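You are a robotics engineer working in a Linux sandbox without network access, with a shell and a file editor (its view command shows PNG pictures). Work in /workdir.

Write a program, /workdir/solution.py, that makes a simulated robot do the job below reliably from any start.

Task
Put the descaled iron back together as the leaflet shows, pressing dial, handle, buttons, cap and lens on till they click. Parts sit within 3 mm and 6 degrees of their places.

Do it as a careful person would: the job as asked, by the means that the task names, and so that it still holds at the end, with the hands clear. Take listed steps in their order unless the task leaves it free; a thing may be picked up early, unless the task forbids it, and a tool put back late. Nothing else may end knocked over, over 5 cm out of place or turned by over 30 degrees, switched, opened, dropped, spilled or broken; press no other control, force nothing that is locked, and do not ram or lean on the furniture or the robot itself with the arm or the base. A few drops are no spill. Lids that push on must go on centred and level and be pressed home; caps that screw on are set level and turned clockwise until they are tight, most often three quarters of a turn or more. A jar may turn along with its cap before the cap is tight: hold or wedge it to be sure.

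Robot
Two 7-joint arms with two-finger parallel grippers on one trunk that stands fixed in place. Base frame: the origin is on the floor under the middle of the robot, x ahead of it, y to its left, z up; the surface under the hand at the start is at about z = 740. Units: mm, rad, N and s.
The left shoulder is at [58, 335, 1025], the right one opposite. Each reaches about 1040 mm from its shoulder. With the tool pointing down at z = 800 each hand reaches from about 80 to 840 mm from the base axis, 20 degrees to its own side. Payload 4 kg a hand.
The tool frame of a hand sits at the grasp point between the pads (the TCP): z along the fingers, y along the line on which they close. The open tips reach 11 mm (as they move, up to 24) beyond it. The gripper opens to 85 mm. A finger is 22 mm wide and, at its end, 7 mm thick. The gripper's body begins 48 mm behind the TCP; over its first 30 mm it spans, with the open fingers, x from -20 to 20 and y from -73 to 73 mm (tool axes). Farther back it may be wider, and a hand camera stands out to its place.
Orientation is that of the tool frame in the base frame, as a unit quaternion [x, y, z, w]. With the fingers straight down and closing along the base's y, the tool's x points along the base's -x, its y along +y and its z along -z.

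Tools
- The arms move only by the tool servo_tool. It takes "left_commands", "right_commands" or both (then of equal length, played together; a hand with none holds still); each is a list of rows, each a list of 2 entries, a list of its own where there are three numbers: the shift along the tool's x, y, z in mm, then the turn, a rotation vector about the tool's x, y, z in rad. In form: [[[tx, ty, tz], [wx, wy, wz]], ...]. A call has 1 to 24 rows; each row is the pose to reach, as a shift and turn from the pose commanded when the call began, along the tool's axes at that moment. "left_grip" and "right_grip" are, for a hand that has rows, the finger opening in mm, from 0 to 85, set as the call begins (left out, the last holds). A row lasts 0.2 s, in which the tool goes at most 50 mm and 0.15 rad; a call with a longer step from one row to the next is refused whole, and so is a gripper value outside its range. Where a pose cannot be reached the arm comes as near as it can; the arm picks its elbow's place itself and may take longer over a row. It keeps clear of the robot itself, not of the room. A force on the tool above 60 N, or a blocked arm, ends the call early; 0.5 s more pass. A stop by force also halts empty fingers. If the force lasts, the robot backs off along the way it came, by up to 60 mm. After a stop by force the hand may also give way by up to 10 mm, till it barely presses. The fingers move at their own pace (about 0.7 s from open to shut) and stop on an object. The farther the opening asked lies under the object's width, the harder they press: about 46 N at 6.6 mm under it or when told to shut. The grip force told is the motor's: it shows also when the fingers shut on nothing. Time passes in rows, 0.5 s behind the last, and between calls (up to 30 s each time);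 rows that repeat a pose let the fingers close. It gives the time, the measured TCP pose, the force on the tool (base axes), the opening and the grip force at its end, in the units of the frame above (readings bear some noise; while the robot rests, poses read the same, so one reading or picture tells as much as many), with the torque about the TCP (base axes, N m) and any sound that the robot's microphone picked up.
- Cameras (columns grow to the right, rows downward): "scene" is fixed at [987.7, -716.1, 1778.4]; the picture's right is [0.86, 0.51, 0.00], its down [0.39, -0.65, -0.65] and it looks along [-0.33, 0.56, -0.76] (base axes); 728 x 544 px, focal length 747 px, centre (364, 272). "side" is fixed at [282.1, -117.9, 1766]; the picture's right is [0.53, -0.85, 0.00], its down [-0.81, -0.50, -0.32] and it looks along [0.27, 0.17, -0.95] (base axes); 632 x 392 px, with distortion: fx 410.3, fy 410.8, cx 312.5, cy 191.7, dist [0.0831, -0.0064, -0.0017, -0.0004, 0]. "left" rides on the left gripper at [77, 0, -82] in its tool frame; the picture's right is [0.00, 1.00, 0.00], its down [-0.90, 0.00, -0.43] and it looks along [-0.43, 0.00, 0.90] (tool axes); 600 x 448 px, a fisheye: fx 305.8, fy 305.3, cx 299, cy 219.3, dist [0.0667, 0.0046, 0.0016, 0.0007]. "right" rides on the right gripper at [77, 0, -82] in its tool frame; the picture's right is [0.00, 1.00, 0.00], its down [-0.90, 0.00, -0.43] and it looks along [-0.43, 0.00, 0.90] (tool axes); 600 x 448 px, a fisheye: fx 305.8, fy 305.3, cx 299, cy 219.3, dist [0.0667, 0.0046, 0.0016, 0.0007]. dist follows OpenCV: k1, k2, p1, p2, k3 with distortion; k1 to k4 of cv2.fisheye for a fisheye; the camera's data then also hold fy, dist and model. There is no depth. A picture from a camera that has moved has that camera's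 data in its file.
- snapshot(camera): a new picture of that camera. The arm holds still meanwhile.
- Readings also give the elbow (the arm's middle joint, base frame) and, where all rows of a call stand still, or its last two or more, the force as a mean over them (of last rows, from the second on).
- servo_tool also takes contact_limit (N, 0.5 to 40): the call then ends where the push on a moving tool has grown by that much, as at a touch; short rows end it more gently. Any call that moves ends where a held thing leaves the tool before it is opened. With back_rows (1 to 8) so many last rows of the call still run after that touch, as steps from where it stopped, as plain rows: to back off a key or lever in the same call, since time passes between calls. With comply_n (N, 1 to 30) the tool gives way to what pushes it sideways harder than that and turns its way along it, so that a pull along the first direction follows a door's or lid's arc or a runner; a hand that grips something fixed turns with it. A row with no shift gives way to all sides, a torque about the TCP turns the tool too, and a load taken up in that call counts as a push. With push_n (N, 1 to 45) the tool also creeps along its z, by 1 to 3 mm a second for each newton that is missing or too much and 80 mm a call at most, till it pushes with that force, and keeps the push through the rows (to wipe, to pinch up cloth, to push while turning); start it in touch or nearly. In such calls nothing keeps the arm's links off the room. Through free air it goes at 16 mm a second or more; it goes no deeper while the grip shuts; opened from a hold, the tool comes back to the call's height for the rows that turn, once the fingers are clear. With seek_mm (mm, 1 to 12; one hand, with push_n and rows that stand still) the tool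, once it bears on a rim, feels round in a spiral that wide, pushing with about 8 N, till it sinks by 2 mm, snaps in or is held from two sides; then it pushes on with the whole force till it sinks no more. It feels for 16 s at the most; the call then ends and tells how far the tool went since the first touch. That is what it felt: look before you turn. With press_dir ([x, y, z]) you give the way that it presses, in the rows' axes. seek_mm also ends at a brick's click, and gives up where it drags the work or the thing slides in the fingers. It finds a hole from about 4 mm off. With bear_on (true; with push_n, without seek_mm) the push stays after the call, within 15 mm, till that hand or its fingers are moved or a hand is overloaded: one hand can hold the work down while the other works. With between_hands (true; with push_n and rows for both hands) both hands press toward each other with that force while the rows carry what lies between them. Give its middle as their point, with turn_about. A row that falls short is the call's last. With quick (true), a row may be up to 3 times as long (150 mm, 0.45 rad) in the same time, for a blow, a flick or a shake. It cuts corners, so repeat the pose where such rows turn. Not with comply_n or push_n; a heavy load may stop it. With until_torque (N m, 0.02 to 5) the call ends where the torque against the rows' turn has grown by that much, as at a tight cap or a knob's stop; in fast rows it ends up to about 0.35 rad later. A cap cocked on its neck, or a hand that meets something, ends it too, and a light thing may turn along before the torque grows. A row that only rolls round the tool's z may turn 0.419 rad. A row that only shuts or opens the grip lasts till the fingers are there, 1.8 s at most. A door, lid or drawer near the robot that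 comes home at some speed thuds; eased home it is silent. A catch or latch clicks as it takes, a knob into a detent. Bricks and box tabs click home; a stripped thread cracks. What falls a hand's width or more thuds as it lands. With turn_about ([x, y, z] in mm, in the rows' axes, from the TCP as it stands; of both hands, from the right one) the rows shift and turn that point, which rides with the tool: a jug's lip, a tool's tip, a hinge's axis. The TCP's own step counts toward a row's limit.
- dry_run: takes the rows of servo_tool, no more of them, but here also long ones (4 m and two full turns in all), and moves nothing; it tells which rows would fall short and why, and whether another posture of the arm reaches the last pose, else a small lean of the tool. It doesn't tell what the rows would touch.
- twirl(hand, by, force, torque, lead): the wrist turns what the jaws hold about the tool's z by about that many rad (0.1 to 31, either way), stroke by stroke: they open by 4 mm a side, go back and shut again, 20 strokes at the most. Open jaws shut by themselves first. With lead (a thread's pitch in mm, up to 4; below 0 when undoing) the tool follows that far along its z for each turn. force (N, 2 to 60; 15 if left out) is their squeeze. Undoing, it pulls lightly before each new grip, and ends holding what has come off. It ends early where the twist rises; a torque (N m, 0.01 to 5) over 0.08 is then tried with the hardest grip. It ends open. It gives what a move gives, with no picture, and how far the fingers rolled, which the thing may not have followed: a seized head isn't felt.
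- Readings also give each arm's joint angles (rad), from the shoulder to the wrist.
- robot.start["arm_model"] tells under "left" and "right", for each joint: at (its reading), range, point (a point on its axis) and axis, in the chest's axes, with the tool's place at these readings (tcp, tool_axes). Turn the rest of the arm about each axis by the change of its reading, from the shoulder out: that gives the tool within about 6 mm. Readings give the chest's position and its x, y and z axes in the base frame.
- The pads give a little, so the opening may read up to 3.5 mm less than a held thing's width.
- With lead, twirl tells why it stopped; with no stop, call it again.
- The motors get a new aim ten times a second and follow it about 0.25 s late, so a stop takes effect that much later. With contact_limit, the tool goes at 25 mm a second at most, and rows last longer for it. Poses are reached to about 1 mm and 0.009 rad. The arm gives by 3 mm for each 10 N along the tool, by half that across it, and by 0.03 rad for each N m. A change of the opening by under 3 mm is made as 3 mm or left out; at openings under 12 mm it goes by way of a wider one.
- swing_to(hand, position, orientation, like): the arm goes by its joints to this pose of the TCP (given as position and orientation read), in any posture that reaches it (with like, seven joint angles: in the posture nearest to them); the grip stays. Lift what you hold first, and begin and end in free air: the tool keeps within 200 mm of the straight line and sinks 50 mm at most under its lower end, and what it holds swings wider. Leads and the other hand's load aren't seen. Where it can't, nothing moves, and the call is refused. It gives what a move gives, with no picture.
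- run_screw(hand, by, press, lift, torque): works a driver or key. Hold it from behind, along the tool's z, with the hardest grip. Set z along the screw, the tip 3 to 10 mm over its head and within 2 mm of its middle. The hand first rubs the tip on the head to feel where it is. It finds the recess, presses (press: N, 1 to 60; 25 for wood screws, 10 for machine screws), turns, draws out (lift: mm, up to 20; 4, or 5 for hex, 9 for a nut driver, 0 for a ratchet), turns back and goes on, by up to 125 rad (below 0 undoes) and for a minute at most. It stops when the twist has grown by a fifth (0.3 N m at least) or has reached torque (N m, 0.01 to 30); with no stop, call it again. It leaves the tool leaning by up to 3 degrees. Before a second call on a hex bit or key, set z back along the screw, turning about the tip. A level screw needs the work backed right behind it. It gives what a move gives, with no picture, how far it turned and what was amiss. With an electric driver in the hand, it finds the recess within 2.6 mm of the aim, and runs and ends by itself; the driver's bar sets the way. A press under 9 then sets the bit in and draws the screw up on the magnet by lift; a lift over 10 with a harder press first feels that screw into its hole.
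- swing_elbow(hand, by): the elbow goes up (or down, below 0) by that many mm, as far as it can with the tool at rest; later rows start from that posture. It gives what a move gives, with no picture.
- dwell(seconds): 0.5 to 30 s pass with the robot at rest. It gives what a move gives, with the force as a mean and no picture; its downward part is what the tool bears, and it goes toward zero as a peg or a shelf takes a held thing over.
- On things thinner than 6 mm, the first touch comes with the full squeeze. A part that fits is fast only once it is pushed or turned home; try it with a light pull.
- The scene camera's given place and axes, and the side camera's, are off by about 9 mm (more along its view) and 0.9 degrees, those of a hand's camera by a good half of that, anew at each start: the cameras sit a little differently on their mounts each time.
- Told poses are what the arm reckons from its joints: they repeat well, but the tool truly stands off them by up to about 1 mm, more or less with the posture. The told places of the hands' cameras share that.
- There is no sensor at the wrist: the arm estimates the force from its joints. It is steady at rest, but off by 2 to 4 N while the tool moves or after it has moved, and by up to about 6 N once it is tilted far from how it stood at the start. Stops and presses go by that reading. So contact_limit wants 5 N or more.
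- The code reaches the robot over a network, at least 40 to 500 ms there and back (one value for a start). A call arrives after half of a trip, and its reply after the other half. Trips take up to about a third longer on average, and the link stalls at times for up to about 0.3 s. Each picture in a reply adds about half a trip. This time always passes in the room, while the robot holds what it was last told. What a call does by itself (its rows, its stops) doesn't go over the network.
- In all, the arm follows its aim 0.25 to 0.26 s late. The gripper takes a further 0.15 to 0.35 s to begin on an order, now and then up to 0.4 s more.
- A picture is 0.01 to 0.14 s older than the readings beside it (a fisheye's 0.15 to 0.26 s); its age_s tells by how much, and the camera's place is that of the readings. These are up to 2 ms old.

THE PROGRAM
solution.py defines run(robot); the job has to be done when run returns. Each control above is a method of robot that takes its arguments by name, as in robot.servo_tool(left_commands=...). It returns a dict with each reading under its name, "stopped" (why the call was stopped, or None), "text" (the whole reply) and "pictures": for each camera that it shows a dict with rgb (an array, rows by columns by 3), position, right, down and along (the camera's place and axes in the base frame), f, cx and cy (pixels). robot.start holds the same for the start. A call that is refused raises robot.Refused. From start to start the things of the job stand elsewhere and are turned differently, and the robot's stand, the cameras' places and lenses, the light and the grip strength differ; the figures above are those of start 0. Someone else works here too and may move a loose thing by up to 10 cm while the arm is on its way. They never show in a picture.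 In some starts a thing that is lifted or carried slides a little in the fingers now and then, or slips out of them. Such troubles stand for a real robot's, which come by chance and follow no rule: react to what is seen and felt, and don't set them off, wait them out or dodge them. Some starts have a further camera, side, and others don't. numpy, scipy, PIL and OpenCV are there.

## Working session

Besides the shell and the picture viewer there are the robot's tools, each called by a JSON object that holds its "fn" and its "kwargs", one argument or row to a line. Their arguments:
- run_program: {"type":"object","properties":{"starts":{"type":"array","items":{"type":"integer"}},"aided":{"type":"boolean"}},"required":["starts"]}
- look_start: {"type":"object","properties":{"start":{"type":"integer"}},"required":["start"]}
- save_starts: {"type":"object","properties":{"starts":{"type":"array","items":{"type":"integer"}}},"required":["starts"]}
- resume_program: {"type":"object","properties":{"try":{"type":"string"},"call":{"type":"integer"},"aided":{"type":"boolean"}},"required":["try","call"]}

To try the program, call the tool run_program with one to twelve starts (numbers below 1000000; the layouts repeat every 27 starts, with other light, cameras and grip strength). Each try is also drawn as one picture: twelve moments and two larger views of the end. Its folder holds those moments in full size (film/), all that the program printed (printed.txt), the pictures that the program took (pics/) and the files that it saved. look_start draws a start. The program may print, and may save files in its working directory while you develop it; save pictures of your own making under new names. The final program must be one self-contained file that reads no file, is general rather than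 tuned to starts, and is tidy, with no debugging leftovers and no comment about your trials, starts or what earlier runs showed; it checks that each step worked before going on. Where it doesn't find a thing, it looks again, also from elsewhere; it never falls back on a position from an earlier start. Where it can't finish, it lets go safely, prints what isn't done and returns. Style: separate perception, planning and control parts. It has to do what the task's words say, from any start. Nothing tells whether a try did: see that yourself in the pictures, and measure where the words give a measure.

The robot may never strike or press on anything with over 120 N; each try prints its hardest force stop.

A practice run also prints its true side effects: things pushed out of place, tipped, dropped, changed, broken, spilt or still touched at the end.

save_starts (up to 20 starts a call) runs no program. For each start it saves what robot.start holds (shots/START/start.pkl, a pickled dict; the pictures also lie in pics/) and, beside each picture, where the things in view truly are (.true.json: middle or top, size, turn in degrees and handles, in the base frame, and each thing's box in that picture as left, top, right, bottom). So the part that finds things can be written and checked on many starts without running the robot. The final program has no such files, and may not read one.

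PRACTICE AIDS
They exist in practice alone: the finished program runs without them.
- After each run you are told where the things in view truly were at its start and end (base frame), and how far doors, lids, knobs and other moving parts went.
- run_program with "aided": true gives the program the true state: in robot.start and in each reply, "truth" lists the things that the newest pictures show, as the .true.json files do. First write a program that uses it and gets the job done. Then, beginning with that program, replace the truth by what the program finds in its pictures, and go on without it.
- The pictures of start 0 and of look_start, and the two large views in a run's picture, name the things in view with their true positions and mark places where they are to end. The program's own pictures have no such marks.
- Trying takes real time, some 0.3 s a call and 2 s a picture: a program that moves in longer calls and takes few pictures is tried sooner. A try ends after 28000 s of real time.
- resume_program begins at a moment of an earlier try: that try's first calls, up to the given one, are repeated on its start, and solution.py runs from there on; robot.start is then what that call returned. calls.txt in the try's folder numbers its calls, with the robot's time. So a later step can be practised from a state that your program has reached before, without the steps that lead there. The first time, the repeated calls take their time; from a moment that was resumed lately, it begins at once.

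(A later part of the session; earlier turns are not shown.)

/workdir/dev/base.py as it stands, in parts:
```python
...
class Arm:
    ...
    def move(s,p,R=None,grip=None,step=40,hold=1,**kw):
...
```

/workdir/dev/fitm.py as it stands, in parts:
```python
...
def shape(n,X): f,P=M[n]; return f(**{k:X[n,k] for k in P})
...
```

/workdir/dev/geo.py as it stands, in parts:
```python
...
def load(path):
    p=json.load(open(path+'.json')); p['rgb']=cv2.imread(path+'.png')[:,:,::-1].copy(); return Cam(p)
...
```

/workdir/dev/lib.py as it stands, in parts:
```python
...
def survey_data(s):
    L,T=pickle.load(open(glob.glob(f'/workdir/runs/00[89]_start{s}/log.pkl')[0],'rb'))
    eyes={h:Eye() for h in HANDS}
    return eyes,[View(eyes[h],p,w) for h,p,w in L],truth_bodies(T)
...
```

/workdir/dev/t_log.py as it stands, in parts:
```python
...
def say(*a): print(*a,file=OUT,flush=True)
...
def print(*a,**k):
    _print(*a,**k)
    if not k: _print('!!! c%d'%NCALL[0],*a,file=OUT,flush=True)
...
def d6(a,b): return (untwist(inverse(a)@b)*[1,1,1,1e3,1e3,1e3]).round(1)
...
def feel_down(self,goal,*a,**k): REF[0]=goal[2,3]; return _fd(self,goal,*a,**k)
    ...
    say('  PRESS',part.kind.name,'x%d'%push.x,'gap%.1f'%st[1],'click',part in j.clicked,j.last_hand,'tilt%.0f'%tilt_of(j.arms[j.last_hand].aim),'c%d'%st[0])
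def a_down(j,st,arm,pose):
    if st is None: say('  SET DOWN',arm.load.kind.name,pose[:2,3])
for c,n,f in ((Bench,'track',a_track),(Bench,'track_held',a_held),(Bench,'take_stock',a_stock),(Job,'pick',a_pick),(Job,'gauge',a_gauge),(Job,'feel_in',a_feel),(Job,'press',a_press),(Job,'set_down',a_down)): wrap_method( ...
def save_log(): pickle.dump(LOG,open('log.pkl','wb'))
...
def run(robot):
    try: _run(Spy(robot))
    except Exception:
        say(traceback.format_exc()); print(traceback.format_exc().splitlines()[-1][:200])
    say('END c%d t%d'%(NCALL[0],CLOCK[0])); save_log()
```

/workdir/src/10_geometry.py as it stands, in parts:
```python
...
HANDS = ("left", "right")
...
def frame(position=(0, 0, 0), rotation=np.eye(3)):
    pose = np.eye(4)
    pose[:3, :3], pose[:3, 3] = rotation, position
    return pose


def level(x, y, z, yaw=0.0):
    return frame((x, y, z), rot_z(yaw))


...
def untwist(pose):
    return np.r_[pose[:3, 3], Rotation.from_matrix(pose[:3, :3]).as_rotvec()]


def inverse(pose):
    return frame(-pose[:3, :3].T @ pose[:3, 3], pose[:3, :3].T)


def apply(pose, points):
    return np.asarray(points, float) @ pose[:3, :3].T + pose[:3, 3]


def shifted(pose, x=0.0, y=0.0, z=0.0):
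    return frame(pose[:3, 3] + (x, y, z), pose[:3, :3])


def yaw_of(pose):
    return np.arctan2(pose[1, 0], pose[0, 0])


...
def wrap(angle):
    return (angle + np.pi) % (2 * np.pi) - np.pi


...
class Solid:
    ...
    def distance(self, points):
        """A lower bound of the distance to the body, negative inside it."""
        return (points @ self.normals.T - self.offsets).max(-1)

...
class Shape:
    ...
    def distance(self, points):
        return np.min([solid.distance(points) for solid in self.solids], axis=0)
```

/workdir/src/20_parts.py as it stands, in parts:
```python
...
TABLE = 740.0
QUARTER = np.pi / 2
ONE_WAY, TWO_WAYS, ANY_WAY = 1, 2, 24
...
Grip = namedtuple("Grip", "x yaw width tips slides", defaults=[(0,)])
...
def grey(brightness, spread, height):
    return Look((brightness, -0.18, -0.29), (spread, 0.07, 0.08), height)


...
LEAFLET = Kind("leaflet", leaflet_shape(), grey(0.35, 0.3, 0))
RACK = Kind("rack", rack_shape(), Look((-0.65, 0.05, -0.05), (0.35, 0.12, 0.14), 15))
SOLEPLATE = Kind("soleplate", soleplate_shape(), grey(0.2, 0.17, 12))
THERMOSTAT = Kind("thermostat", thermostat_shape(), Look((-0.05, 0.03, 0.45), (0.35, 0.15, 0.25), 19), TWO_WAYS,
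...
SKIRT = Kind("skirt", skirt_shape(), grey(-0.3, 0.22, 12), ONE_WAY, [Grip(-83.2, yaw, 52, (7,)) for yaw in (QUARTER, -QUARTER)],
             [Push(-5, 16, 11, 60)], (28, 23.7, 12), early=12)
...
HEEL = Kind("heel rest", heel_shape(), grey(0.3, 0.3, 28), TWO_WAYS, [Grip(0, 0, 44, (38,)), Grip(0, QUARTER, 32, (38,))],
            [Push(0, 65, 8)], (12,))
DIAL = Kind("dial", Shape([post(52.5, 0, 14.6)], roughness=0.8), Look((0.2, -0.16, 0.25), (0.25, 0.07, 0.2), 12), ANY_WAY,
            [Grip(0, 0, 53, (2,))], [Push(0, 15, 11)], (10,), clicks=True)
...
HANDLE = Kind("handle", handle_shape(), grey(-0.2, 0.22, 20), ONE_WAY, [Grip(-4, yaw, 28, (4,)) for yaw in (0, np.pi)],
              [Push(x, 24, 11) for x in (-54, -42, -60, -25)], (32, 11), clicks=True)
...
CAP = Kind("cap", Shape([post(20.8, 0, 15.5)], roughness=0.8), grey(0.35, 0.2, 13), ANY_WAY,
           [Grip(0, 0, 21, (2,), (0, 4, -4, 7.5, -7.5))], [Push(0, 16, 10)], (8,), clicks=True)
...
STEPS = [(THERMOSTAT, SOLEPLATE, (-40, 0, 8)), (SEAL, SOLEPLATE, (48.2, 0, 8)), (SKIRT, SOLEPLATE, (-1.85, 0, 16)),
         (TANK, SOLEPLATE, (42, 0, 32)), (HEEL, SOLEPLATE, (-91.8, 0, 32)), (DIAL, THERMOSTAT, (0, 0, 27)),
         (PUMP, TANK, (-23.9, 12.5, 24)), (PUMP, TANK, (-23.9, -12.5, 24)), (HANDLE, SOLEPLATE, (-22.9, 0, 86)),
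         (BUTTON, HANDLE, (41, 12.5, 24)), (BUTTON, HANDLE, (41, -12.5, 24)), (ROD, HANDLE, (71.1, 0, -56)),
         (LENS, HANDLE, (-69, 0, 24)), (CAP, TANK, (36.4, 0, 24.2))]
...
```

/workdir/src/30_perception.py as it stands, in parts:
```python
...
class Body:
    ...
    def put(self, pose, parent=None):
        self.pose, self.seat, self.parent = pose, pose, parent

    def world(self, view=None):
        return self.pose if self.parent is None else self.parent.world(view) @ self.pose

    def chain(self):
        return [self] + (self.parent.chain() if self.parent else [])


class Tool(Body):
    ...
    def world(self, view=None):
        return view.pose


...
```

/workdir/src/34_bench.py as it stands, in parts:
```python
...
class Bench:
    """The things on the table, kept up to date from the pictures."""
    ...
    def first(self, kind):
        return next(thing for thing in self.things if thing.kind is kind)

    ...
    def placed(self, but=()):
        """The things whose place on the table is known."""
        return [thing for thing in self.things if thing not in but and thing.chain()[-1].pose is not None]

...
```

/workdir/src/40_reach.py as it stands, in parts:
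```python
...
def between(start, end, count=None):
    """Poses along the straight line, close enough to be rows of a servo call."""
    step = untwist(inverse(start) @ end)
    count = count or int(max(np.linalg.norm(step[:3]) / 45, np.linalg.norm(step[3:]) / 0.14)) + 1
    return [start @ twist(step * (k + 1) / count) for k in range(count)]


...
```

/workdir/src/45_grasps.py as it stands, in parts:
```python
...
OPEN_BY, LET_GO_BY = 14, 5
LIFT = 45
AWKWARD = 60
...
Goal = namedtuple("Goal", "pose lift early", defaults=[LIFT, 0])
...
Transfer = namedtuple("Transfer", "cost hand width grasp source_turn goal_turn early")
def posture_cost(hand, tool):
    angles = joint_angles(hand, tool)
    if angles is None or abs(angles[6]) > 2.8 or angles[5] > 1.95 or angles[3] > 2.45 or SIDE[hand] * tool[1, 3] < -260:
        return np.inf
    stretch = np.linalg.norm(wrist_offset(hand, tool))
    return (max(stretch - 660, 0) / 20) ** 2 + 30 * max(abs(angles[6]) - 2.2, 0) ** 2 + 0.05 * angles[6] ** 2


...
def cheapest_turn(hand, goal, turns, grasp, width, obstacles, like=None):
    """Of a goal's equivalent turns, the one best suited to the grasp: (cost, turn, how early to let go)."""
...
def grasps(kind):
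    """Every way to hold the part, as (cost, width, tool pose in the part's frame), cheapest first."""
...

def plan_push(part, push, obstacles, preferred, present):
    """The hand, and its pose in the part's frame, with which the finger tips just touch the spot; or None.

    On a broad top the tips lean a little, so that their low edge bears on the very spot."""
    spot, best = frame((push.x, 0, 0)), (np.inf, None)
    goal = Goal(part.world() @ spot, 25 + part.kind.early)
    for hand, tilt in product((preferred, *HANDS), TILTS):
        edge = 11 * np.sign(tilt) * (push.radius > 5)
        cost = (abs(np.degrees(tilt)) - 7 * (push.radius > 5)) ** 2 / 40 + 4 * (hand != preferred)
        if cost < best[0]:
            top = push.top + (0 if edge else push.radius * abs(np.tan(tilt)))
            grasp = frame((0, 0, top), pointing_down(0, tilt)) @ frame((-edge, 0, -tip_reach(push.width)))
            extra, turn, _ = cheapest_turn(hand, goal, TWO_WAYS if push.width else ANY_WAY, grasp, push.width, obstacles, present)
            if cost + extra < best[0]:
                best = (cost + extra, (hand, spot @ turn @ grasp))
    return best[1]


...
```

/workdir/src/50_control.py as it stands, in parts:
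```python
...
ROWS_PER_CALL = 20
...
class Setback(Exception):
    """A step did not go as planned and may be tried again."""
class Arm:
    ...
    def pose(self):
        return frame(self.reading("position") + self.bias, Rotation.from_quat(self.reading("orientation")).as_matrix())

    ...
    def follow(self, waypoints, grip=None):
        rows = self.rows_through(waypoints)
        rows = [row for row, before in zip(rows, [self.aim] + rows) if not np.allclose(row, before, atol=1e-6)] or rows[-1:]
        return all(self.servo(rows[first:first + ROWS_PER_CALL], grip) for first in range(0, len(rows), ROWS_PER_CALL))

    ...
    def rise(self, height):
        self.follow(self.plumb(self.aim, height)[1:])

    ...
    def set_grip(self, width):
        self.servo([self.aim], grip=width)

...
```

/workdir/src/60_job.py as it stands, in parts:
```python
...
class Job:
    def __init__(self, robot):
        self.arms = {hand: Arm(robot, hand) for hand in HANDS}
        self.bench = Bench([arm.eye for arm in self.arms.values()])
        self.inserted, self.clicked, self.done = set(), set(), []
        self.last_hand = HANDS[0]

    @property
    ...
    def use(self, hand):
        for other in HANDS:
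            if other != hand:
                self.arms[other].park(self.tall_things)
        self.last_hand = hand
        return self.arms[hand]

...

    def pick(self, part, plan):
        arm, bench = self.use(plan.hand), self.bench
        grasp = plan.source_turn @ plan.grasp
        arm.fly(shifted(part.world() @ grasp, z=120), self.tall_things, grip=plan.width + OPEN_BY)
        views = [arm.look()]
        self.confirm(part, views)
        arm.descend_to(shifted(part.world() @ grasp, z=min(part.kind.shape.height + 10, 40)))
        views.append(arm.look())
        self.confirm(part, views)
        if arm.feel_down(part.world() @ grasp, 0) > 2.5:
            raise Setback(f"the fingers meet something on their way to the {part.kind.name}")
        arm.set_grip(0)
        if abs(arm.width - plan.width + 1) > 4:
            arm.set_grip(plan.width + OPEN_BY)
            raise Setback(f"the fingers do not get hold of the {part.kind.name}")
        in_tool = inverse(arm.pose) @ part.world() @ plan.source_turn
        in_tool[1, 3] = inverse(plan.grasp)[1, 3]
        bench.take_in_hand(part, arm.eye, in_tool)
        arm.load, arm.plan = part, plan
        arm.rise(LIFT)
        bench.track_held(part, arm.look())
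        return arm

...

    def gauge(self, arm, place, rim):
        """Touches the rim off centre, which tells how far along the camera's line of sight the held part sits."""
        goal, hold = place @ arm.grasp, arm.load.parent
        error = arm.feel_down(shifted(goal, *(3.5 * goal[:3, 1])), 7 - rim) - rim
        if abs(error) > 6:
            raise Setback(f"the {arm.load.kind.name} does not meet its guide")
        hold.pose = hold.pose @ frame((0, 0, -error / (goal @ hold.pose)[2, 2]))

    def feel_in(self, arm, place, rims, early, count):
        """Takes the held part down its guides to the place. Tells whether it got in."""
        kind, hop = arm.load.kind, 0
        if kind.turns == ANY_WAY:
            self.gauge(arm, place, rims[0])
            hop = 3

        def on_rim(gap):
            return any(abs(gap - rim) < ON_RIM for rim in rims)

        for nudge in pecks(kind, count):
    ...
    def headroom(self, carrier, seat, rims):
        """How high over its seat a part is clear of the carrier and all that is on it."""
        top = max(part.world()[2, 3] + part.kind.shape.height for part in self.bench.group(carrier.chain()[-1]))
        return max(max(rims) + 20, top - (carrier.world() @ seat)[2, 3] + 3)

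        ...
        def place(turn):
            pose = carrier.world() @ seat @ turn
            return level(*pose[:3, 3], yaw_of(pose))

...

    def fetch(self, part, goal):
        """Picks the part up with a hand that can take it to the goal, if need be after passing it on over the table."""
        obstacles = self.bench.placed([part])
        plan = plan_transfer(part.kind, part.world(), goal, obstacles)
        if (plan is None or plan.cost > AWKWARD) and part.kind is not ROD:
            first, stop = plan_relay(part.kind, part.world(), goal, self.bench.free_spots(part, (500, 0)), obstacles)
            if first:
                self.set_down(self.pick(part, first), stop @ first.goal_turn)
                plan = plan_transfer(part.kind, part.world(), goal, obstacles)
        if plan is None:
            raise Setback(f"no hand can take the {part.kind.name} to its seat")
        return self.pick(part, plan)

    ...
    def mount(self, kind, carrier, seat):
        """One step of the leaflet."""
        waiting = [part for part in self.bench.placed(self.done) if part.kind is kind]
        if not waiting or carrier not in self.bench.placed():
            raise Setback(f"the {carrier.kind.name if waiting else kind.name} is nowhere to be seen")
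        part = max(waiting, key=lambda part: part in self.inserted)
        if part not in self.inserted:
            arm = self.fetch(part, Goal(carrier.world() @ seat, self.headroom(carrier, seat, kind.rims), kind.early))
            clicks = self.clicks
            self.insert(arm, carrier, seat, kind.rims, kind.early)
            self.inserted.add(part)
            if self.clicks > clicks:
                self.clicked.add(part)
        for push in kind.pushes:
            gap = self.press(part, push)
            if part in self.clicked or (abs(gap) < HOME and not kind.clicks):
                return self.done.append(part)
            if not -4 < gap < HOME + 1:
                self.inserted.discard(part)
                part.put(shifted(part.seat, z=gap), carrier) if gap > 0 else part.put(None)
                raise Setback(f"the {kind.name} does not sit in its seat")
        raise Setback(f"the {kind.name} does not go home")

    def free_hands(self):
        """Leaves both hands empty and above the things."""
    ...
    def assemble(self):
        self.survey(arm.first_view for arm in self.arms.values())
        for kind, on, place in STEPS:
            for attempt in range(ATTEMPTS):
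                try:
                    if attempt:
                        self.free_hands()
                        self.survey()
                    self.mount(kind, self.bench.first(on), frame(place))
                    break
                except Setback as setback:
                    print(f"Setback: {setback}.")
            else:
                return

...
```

View /workdir/runs/017_start0/film.png

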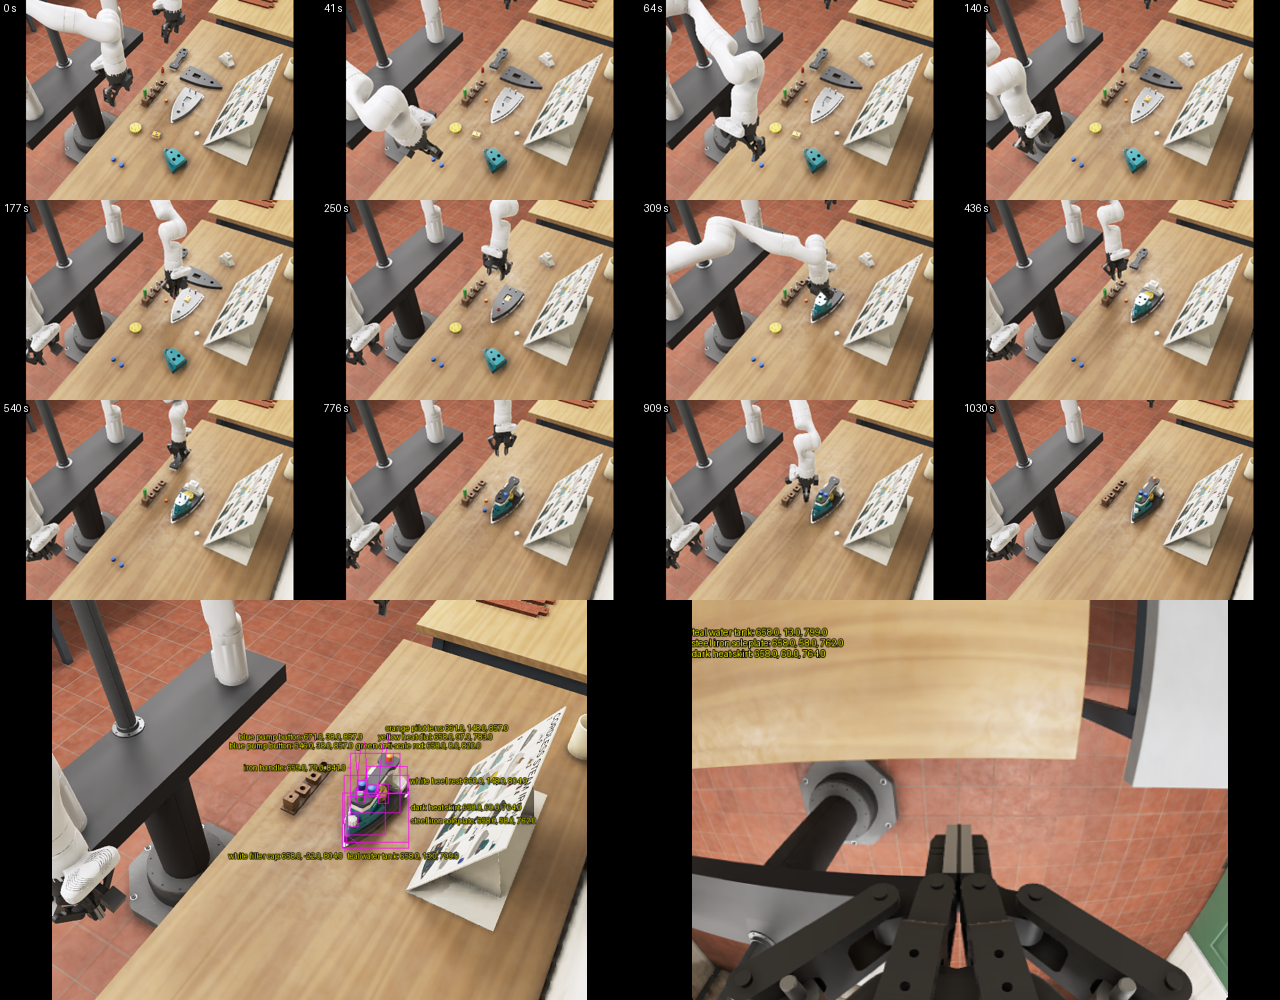

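```bash
cd /workdir; ls -la --time-style=full-iso runs/017_start0/ | awk '{print $5,$7,$9}'; ls -la --time-style=full-iso runs/017_start0/pics | sed -n '4p;$p'; sed -n '/^## button right cost9/,/SET DOWN/p' runs/017_start0/log.txt | cut -c1-200; sed -n '/^## rod/,$p' runs/017_start0/log.txt | grep "^    c" | cut -c1-160
```

```text
  
4096 15:00:37.663309439 .
4096 14:33:04.067239693 ..
11917 00:00:00.000000000 calls.txt
4096 15:00:37.611309437 film
1587560 00:00:00.000000000 film.png
90826045 15:00:15.271308495 log.pkl
18753 15:00:15.183308491 log.txt
12288 14:59:29.489940271 pics
72 15:00:15.183308491 printed.txt
76130 14:33:04.072431393 solution.py
-rw-r--r-- 1 agent agent    268 1970-01-01 00:00:00.000000000 +0000 000_left.json
-rw-r--r-- 1 agent agent 392500 1970-01-01 00:00:00.000000000 +0000 600_right.png
## button right cost9 tilt-14 early0 c352 t639
  track button [72] True [-0.2  0.1  0.  -0.   0.1  0. ] sup98
  track button [72, 73] True [-0.1 -0.1 -0.1  0.   0.   0. ] sup93
    c359 r 7.0 w32.0 miss [ 0.   0.3 -0.9] z-0.9 F [ 0 -1  1]  
    c360 r w17.7 miss [ 0.   0.3 -1. ] z-1.0 F [ 0 -1  1]  
  held 74 [-0.1  0.3  0.   0.   0.  -0.1] sup70 w 17.7
  held 75 [-0.1  0.1  0.   0.   0.  -0. ] sup70 w 17.7
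  track handle [75] True [-0.  -0.2  0.1 -0.8  1.5 -2.6] sup78
  held 76 [ 0.2 -0.   0.  -0.  -0.   0.1] sup66 w 17.7
  track handle [75, 76] True [ 0.  -0.   0.1  0.6 -0.3 -0.1] sup71
    c370 r 7.0 w17.7 miss [-0.1  1.3  0.2] z1.2 F [1 0 2]  T
!!! c370 Setback: the button does not meet its guide.
  SET DOWN button [590. -10.]
    c452 l 7.0 w29.9 miss [ 0.2 -0.4 -0.2] z-0.2 F [ 0 -1  1]  
    c453 l w16.0 miss [ 0.2 -0.4  0. ] z0.0 F [ 0 -1  2]  
    c463 l 7.0 w15.6 miss [ 0.3 -0.3  9.7] z58.7 F [0 0 1]  T
    c464 l 7.0 w15.6 miss [ 0.8 -0.3 53.9] z55.9 F [ 1 -1  0]  T
    c465 l 7.0 w15.6 miss [-0.6 -0.2 53.8] z55.8 F [ 2 -1 -1]  T
    c466 l 7.0 w15.6 miss [-0.2 -0.4 53.6] z55.6 F [1 0 1]  T
    c467 l 7.0 w15.6 miss [ 0.2 -0.3 53.5] z55.5 F [ 1  1 -1]  T
    c468 l 7.0 w15.6 miss [ 0.6 -0.8 53.8] z55.8 F [2 0 0]  T
    c469 l 7.0 w15.6 miss [ 0.2 -0.2 41.4] z43.4 F [-1  0  0]  T
    c470 l 15 w15.6 miss [-0.1 -0.5  6.7] z-0.3 F [-2  2  7]  
    c471 l w15.6 miss [-0.1 -0.5  0. ] z-0.3 F [ 1  1 -1]  
    c478 l 7.0 w0.0 miss [ 1.1 -0.1  9.1] z0.1 F [-1 -1  0]  T
    c479 l w0.0 miss [ 0.9 -0.2  7.2] z0.1 F [-1  1  8]  
    c480 l w0.0 miss [0.6 0.  0. ] z0.1 F [0 0 1]  
    c481 l 7.0 w0.0 miss [ 0.9 -0.2  9.1] z0.1 F [ 0 -1 -2]  T
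    c489 l 7.0 w29.9 miss [-0.3 -0.1  0.1] z0.1 F [ 0  0 -2]  
    c490 l w15.6 miss [-0.3  0.  -0. ] z-0.0 F [ 1  0 -2]  
    c501 l 7.0 w15.6 miss [0.4 0.1 7.7] z5.7 F [-1  0  1]  T
    c502 l 7.0 w15.6 miss [ 0.3  0.1 12. ] z5.0 F [-1 -1  0]  T
    c503 l 7.0 w15.6 miss [ 0.   0.5 11.7] z4.7 F [0 0 1]  T
    c504 l 7.0 w15.6 miss [ 1.  -0.4 12.1] z5.1 F [1 0 0]  T
    c505 l 7.0 w15.6 miss [-0.1  0.4  9.7] z2.7 F [ 1 -2 -3]  heard: snap | T
    c506 l 15 w15.6 miss [-0.1  0.7  8. ] z-1.0 F [-4  2  9]  
    c507 l w15.6 miss [0.3 0.5 0.5] z-0.5 F [ 0  1 -1]  
    c514 l 7.0 w0.0 miss [0.8 0.5 9.1] z0.1 F [ 1 -1  1]  T
    c515 l w0.0 miss [0.8 0.5 6.9] z-0.2 F [0 0 9]  
    c516 l w0.0 miss [0.5 0.5 0.2] z-0.0 F [2 0 2]  
    c517 l 7.0 w0.0 miss [0.4 0.2 9.1] z0.1 F [ 0 -1  1]  T
    c526 r 7.0 w35.2 miss [-0.   0.  -0.1] z-0.1 F [0 0 1]  
    c527 r w21.6 miss [-0.1  0.   0.3] z0.3 F [0 1 1]  
    c538 r 7.0 w21.6 miss [ 0.  -0.3  4.9] z5.9 F [0 0 3]  T
    c539 r 7.0 w21.6 miss [ 0.9  0.  15.3] z8.3 F [-1 -1  2]  T
    c540 r 7.0 w21.6 miss [ 0.9  0.3 15.2] z8.2 F [-1 -1  2]  T
    c541 r 7.0 w21.6 miss [ 0.2 -0.3  8.5] z1.5 F [-1  0  2]  T
    c542 r 15 w21.6 miss [ 0.6 -0.2 10.1] z1.1 F [-4 -2 14]  
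    c543 r w21.6 miss [-0.  -0.6  0.3] z1.4 F [-1  0  3]  
    c550 r 7.0 w0.0 miss [ 0.8  0.1 11. ] z2.0 F [-2  0  1]  T
    c551 r w0.0 miss [0.6 0.2 6.8] z1.6 F [-2  0  9]  
    c552 r w0.0 miss [ 0.5  0.1 13.1] z0.3 F [-6 -4 17]  heard: snap
    c553 r w0.0 miss [-0.2 -0.5  0.3] z0.6 F [-1  0  2]  
    c554 r 7.0 w0.0 miss [-0.1 -0.4  9.6] z0.6 F [0 1 1]  T
```

```bash
cd /workdir; cat dev/s1.py; SZ=400 NC=3 python3 dev/s1.py 017_start0:76,95,96
```

```text
exec(open('/workdir/dev/lib.py').read())
import os; SZ=int(os.environ.get("SZ",450)); NC=int(os.environ.get("NC",3))
ims=[]
for a in sys.argv[1:]:
    run,ns=a.split(':'); L=load_log(run)
    for n in map(int,ns.split(',')):
        v,B=log_view(L,n); h=[b for b in B if b.where=='held']
        im=draw(v,B,size=SZ,crop=h[0]) if h else cv2.resize(draw(v,B),(SZ,SZ))
        cv2.putText(im,f'{run} {n}',(3,15),0,.5,(0,0,255),1); ims.append(im)
tile(ims,'/workdir/v/a.png',min(len(ims),NC))
```

View /workdir/v/a.png

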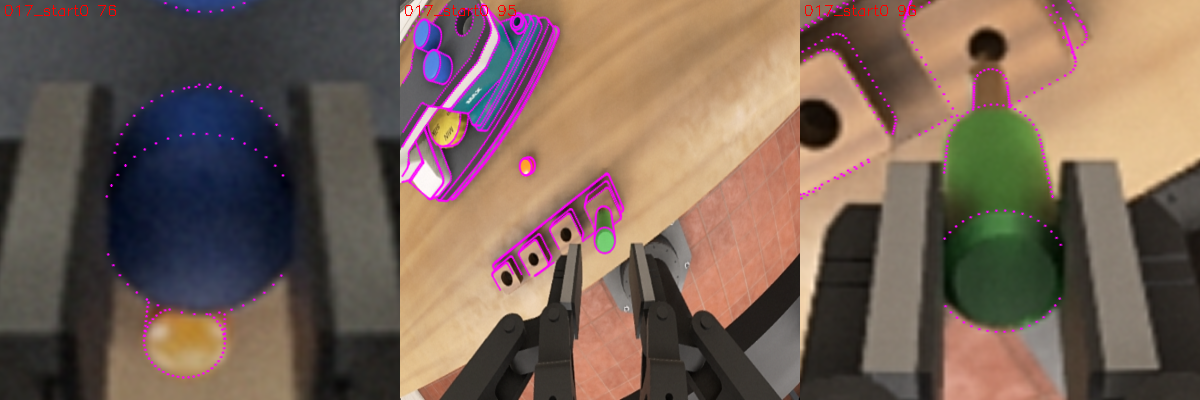

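```bash
cd /workdir; ls runs/017_start0/pics | wc -l; ls runs/017_start0/pics | sed -n 1,24p | tr '\n' ' '; du -sh runs; df -h /workdir | tail -1; python3 - <<'E'
p='src/60_job.py'; s=open(p).read()
old=s[s.index("    def gauge(self"):s.index("        def on_rim(gap)")]
new='''    def gauge(self, arm, place, rim):
        """Touches the rim off centre, which tells how far along the camera's line of sight the held part sits.

        Tells whether it met the rim, rather than slipping into its guide."""
        goal, hold = place @ arm.grasp, arm.load.parent
        error = arm.feel_down(shifted(goal, *(3.5 * goal[:3, 1])), 7 - rim) - rim
        if error > 6:
            raise Setback(f"the {arm.load.kind.name} meets something over its guide")
        if error > -5.5:
            hold.pose = hold.pose @ frame((0, 0, -error / (goal @ hold.pose)[2, 2]))
        return error > -5.5

    def feel_in(self, arm, place, rims, early, count):
        """Takes the held part down its guides to the place. Tells whether it got in."""
        kind = arm.load.kind
        hop = 3 if kind.turns == ANY_WAY and self.gauge(arm, place, rims[0]) else 0

'''
s=s.replace(old,new); open(p,'w').write(s)
p='dev/t_log.py'; s=open(p).read()
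s=s.replace("say('END c%d t%d'%(NCALL[0],CLOCK[0]))","import resource; u=resource.getrusage(0); say('END c%d t%d cpu%d rss%d'%(NCALL[0],CLOCK[0],u.ru_utime,u.ru_maxrss/1000))")
open(p,'w').write(s)
E
cat > dev/p3.py <<'E'
exec(open('/workdir/dev/lib.py').read())
P={}
for s in range(14):
    eyes,V,B=survey_data(s)
    for b in B: P.setdefault(b.kind.name,[]).append((*b.pose[:2,3],np.degrees(yaw_of(b.pose))))
for k,v in P.items():
    v=np.array(v); print(k,len(v),'x',v[:,0].min(),v[:,0].max(),'y',v[:,1].min(),v[:,1].max(),'max shoulder dist',np.hypot(v[:,0]-58,abs(v[:,1])-335).max().round())
E
python3 dev/p3.py
```

```text
228
000_left.json 000_left.png 000_right.json 000_right.png 000_scene.json 000_scene.png 000_side.json 000_side.png 006_left.json 006_left.png 010_left.json 010_left.png 014_left.json 014_left.png 018_left.json 018_left.png 022_left.json 022_left.png 027_right.json 027_right.png 031_right.json 031_right.png 035_right.json 035_right.png 1021M	runs
/dev/vda        252G  2.5G   79G   4% /
soleplate 14 x 552.0 727.0 y -71.0 146.0 max shoulder dist 725.0
thermostat 14 x 401.0 760.0 y -477.0 -108.0 max shoulder dist 716.0
seal 14 x 360.0 829.0 y -207.0 401.0 max shoulder dist 816.0
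skirt 14 x 548.0 698.0 y 165.0 481.0 max shoulder dist 641.0
tank 14 x 399.0 755.0 y -465.0 32.0 max shoulder dist 728.0
heel rest 14 x 533.0 904.0 y 322.0 494.0 max shoulder dist 846.0
pump 28 x 366.0 600.0 y -114.0 135.0 max shoulder dist 627.0
rod 14 x 370.0 607.0 y -165.0 34.0 max shoulder dist 627.0
dial 14 x 492.0 819.0 y -415.0 -97.0 max shoulder dist 779.0
handle 14 x 382.0 759.0 y 174.0 509.0 max shoulder dist 702.0
button 28 x 352.0 804.0 y -422.0 297.0 max shoulder dist 782.0
cap 14 x 446.0 890.0 y -372.0 182.0 max shoulder dist 872.0
lens 14 x 407.0 820.0 y -425.0 79.0 max shoulder dist 762.0
rack 85 x 369.6523617493901 606.2620700987912 y -165.0643138852305 34.0 max shoulder dist 626.0
```

```bash
cd /workdir; cat > dev/p4.py <<'E'
exec(open('/workdir/dev/lib.py').read())
def feasible(kind,goal,obst):
    for (cost,w,g),hand in product(grasps(kind),HANDS):
        if cheapest_turn(hand,goal,kind.turns,g,w+LET_GO_BY,obst)[1] is not None: return True
for x in map(int,sys.argv[1:]):
  for y in (0,70,140):
    row=[]
    for yaw in range(-180,180,30):
        b=Bench([]); b.first(SOLEPLATE).put(level(x,y,TABLE,np.radians(yaw))); j=Job.__new__(Job); j.bench=b; done=[]; bad=''
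        for kind,on,seat in STEPS:
            part=[p for p in b.things if p.kind is kind and p not in done][0]; carrier=b.first(on); seat=frame(seat)
            goal=Goal(carrier.world()@seat,j.headroom(carrier,seat,kind.rims),kind.early)
            if not feasible(kind,goal,b.placed([part])): bad+=kind.name[:2]+','
            part.put(seat,carrier); done.append(part)
            if plan_push(part,kind.pushes[0],b.placed([part]),'left',None) is None: bad+=kind.name[:2].upper()+','
        if bad: row.append('%d:%s'%(yaw,bad))
    print(x,y,' '.join(row),flush=True)
E
(python3 dev/p4.py 610 690 > /tmp/a.txt 2>&1 &  python3 dev/p4.py 650 730 > /tmp/b.txt 2>&1; wait); cat /tmp/a.txt /tmp/b.txt | sort -n
```

```text
610 0 0:ca,
610 140 
610 70 
650 0 -30:ca, 0:ca,CA, 30:ca,
650 140 -30:ca, 0:ca,
650 70 -30:ca, 0:ca, 30:ca,
690 0 -180:sk, -30:ca, 0:ca,CA, 30:ca,
690 140 -30:ca, 0:ca, 30:ca,
690 70 -30:ca, 0:ca,CA, 30:ca,
730 0 -180:sk,di, -150:di, -120:di, -60:ca, -30:ca, 0:ca,CA, 30:ca, 60:ca, 120:di, 150:di,
730 140 -180:sk, -60:ca, -30:ca,CA, 0:ca,CA, 30:ca, 60:ca,
730 70 -180:sk, -120:di, -60:ca, -30:ca, 0:ca,CA, 30:ca,
```

```bash
cd /workdir; python3 - <<'E'
p='src/20_parts.py'; s=open(p).read()
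s=s.replace('''grey(0.2, 0.17, 12))''','''grey(0.2, 0.17, 12), ONE_WAY, [Grip(-91.8, yaw, 38, (34,)) for yaw in (0, np.pi)])''')
open(p,'w').write(s)
p='src/45_grasps.py'; s=open(p).read()
s=s.replace('''def plan_push(part''','''def can_reach(kind, goal, obstacles):
    return any(cheapest_turn(hand, goal, kind.turns, grasp, width + LET_GO_BY, obstacles)[0] < np.inf
               for (_, width, grasp), hand in product(grasps(kind), HANDS))


def nearer_stands(pose):
    """Other places and turns for the iron, toward the robot, the closest first."""
    moves = product(range(0, -101, -20), range(-80, 81, 40), np.radians([0, -20, 20, -40, 40, -70, 70]))
    moves = sorted(moves, key=lambda move: np.hypot(*move[:2]) + 100 * abs(move[2]))
    return [shifted(pose @ level(0, 0, 0, turn), x, y) for x, y, turn in moves[1:]]


def plan_slide(part, stand, obstacles):
    """The way to hold a part of the iron so as to slide the iron to that stand, or None."""
    iron = part.chain()[-1]
    way = between(iron.pose, stand, 6)
    swept = np.vstack([apply(pose, iron.kind.shape.points[::4]) for pose in way])
    if any(body.kind.shape.distance(apply(inverse(body.world()), swept)).min() < 8 for body in obstacles if iron not in body.chain()):
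        return None
    for (cost, width, grasp), hand in product(grasps(part.kind), HANDS):
        taking, turn, _ = cheapest_turn(hand, Goal(part.world()), part.kind.turns, grasp, width + OPEN_BY, obstacles)
        if taking < AWKWARD:
            hold = shifted(inverse(iron.pose) @ part.world() @ turn @ grasp, z=LIFT)
            if all(posture_cost(hand, pose @ hold) < AWKWARD for pose in way):
                return Transfer(cost + taking, hand, width, grasp, turn, turn, 0)
    return None


def plan_push(part''')
open(p,'w').write(s)
p='src/60_job.py'; s=open(p).read()
s=s.replace('''    def pick(self, part, plan):
        arm, bench = self.use(plan.hand), self.bench
        grasp = plan.source_turn @ plan.grasp
''','''    def take_hold(self, part, plan):
        arm, grasp = self.use(plan.hand), plan.source_turn @ plan.grasp
''')
s=s.replace('''get hold of the {part.kind.name}")
''','''get hold of the {part.kind.name}")
        return arm

    def pick(self, part, plan):
        arm, bench = self.take_hold(part, plan), self.bench
''')
s=s.replace('''    def fetch(self, part, goal):
        """Picks the part up with a hand that can take it to the goal, if need be after passing it on over the table."""
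        obstacles = self.bench.placed([part])
''','''    def slide_iron(self, stand):
        """Slides the iron over the table, holding it by its topmost firm part. Tells whether there was a way."""
        iron = self.bench.first(SOLEPLATE)
        part = [part for part in [iron] + self.done if part.kind in (SOLEPLATE, HEEL, HANDLE)][-1]
        plan = plan_slide(part, stand, self.bench.placed())
        if plan:
            arm = self.take_hold(part, plan)
            self.first_stand = iron.pose if self.first_stand is None else self.first_stand
            hold = inverse(iron.pose) @ arm.aim
            try:
                arm.follow([pose @ hold for pose in between(iron.pose, stand, ROWS_PER_CALL)])
            finally:
                arm.set_grip(plan.width + OPEN_BY)
            iron.pose = arm.pose @ inverse(hold)
            arm.rise(LIFT)
        return plan is not None

    def bring_within_reach(self, kind, carrier, seat):
        """Makes sure that a hand can get at the seat, and gives the goal there."""
        iron, obstacles = self.bench.first(SOLEPLATE), self.bench.placed()

        def goal(spare=0):
            return Goal(carrier.world() @ seat, self.headroom(carrier, seat, kind.rims) + spare, kind.early)

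        def easy_at(stand):
            present, iron.pose = iron.pose, stand
            easy, iron.pose = can_reach(kind, goal(60), obstacles), present
            return easy

        if can_reach(kind, goal(15), obstacles) or any(self.slide_iron(stand) for stand in filter(easy_at, nearer_stands(iron.pose))):
            return goal()
        raise Setback(f"no hand can reach the seat of the {kind.name}")

    def put_iron_back(self):
        if self.first_stand is not None:
            moved = untwist(inverse(self.first_stand) @ self.bench.first(SOLEPLATE).pose)
            if np.linalg.norm(moved[:3]) > 30 or abs(moved[5]) > 0.3:
                self.slide_iron(self.first_stand)

    def fetch(self, part, goal):
        """Picks the part up with a hand that can take it to the goal, if need be after passing it on over the table."""
        obstacles = self.bench.placed([part])
''')
s=s.replace("self.fetch(part, Goal(carrier.world() @ seat, self.headroom(carrier, seat, kind.rims), kind.early))","self.fetch(part, self.bring_within_reach(kind, carrier, seat))")
s=s.replace("        self.last_hand = HANDS[0]\n","        self.last_hand, self.first_stand = HANDS[0], None\n")
s=s.replace('''            self.free_hands()
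        for arm in self.arms.values():
            with suppress''','''            self.free_hands()
            self.put_iron_back()
        for arm in self.arms.values():
            with suppress''')
open(p,'w').write(s)
p='dev/t_log.py'; s=open(p).read()
s=s.replace("(Job,'pick',a_pick)","(Job,'take_hold',a_pick),(Job,'slide_iron',a_slide)")
s=s.replace("def a_down(","def a_slide(j,st,stand):\n    if st is None: return j.bench.first(SOLEPLATE).pose\n    say('  SLIDE',st[1],d6(st[0],stand))\ndef a_down(")
open(p,'w').write(s)
E
cat > dev/p5.py <<'E'
exec(open('/workdir/dev/lib.py').read())
def trial(pose,upto,rack):
    b=Bench([]); b.first(SOLEPLATE).put(pose); b.first(RACK).put(rack); b.first(LEAFLET).put(level(max(860,pose[0,3]+150),100,TABLE)); j=Job.__new__(Job); j.bench=b; j.done=[]
    for kind,on,seat in STEPS:
        if kind is upto: break
        part=[p for p in b.things if p.kind is kind and p not in j.done][0]; part.put(frame(seat),b.first(on)); j.done.append(part)
    def sl(stand):
        iron=b.first(SOLEPLATE); part=[p for p in [iron]+j.done if p.kind in (SOLEPLATE,HEEL,HANDLE)][-1]; pl=plan_slide(part,stand,b.placed())
        if pl: print('  slide',part.kind.name,pl.hand,round(pl.cost),(stand-pose)[:2,3],round(np.degrees(wrap(yaw_of(stand)-yaw_of(pose)))),end='')
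        return pl is not None
    j.slide_iron=sl; t=time.time(); print(pose[:2,3],round(np.degrees(yaw_of(pose))),upto.name,end='')
    try: j.bring_within_reach(kind,b.first(on),frame(seat))
    except Setback as e: print('  FAIL',end='')
    print('  %ds'%(time.time()-t))
for x,y,a,k in [(623,-71,39,CAP),(650,0,0,CAP),(690,70,0,CAP),(730,0,0,CAP),(730,0,30,CAP),(690,0,180,SKIRT),(730,0,150,DIAL)]:
    trial(level(x,y,TABLE,np.radians(a)),k,level(x-170,-20,TABLE,-QUARTER))
E
python3 dev/p5.py; ./build.sh dev/t_log.py; python3 -c "import solution"
```

```text
[623. -71.] 39 cap  slide handle left 9 [-20.   0.] 0  1s
[650.   0.] 0 cap  slide handle right 8 [-20. -40.] -40  39s
[690.  70.] 0 cap  slide handle left 3 [0. 0.] -70  39s
[730.   0.] 0 cap  slide handle left 4 [0. 0.] -70  29s
[730.   0.] 30 cap  slide handle right 3 [0. 0.] 40  5s
[690.   0.] 180 skirt  slide soleplate left 8 [-20.   0.] 0  0s
[730.   0.] 150 dial  slide heel rest left 11 [-20.   0.] 0  0s
```

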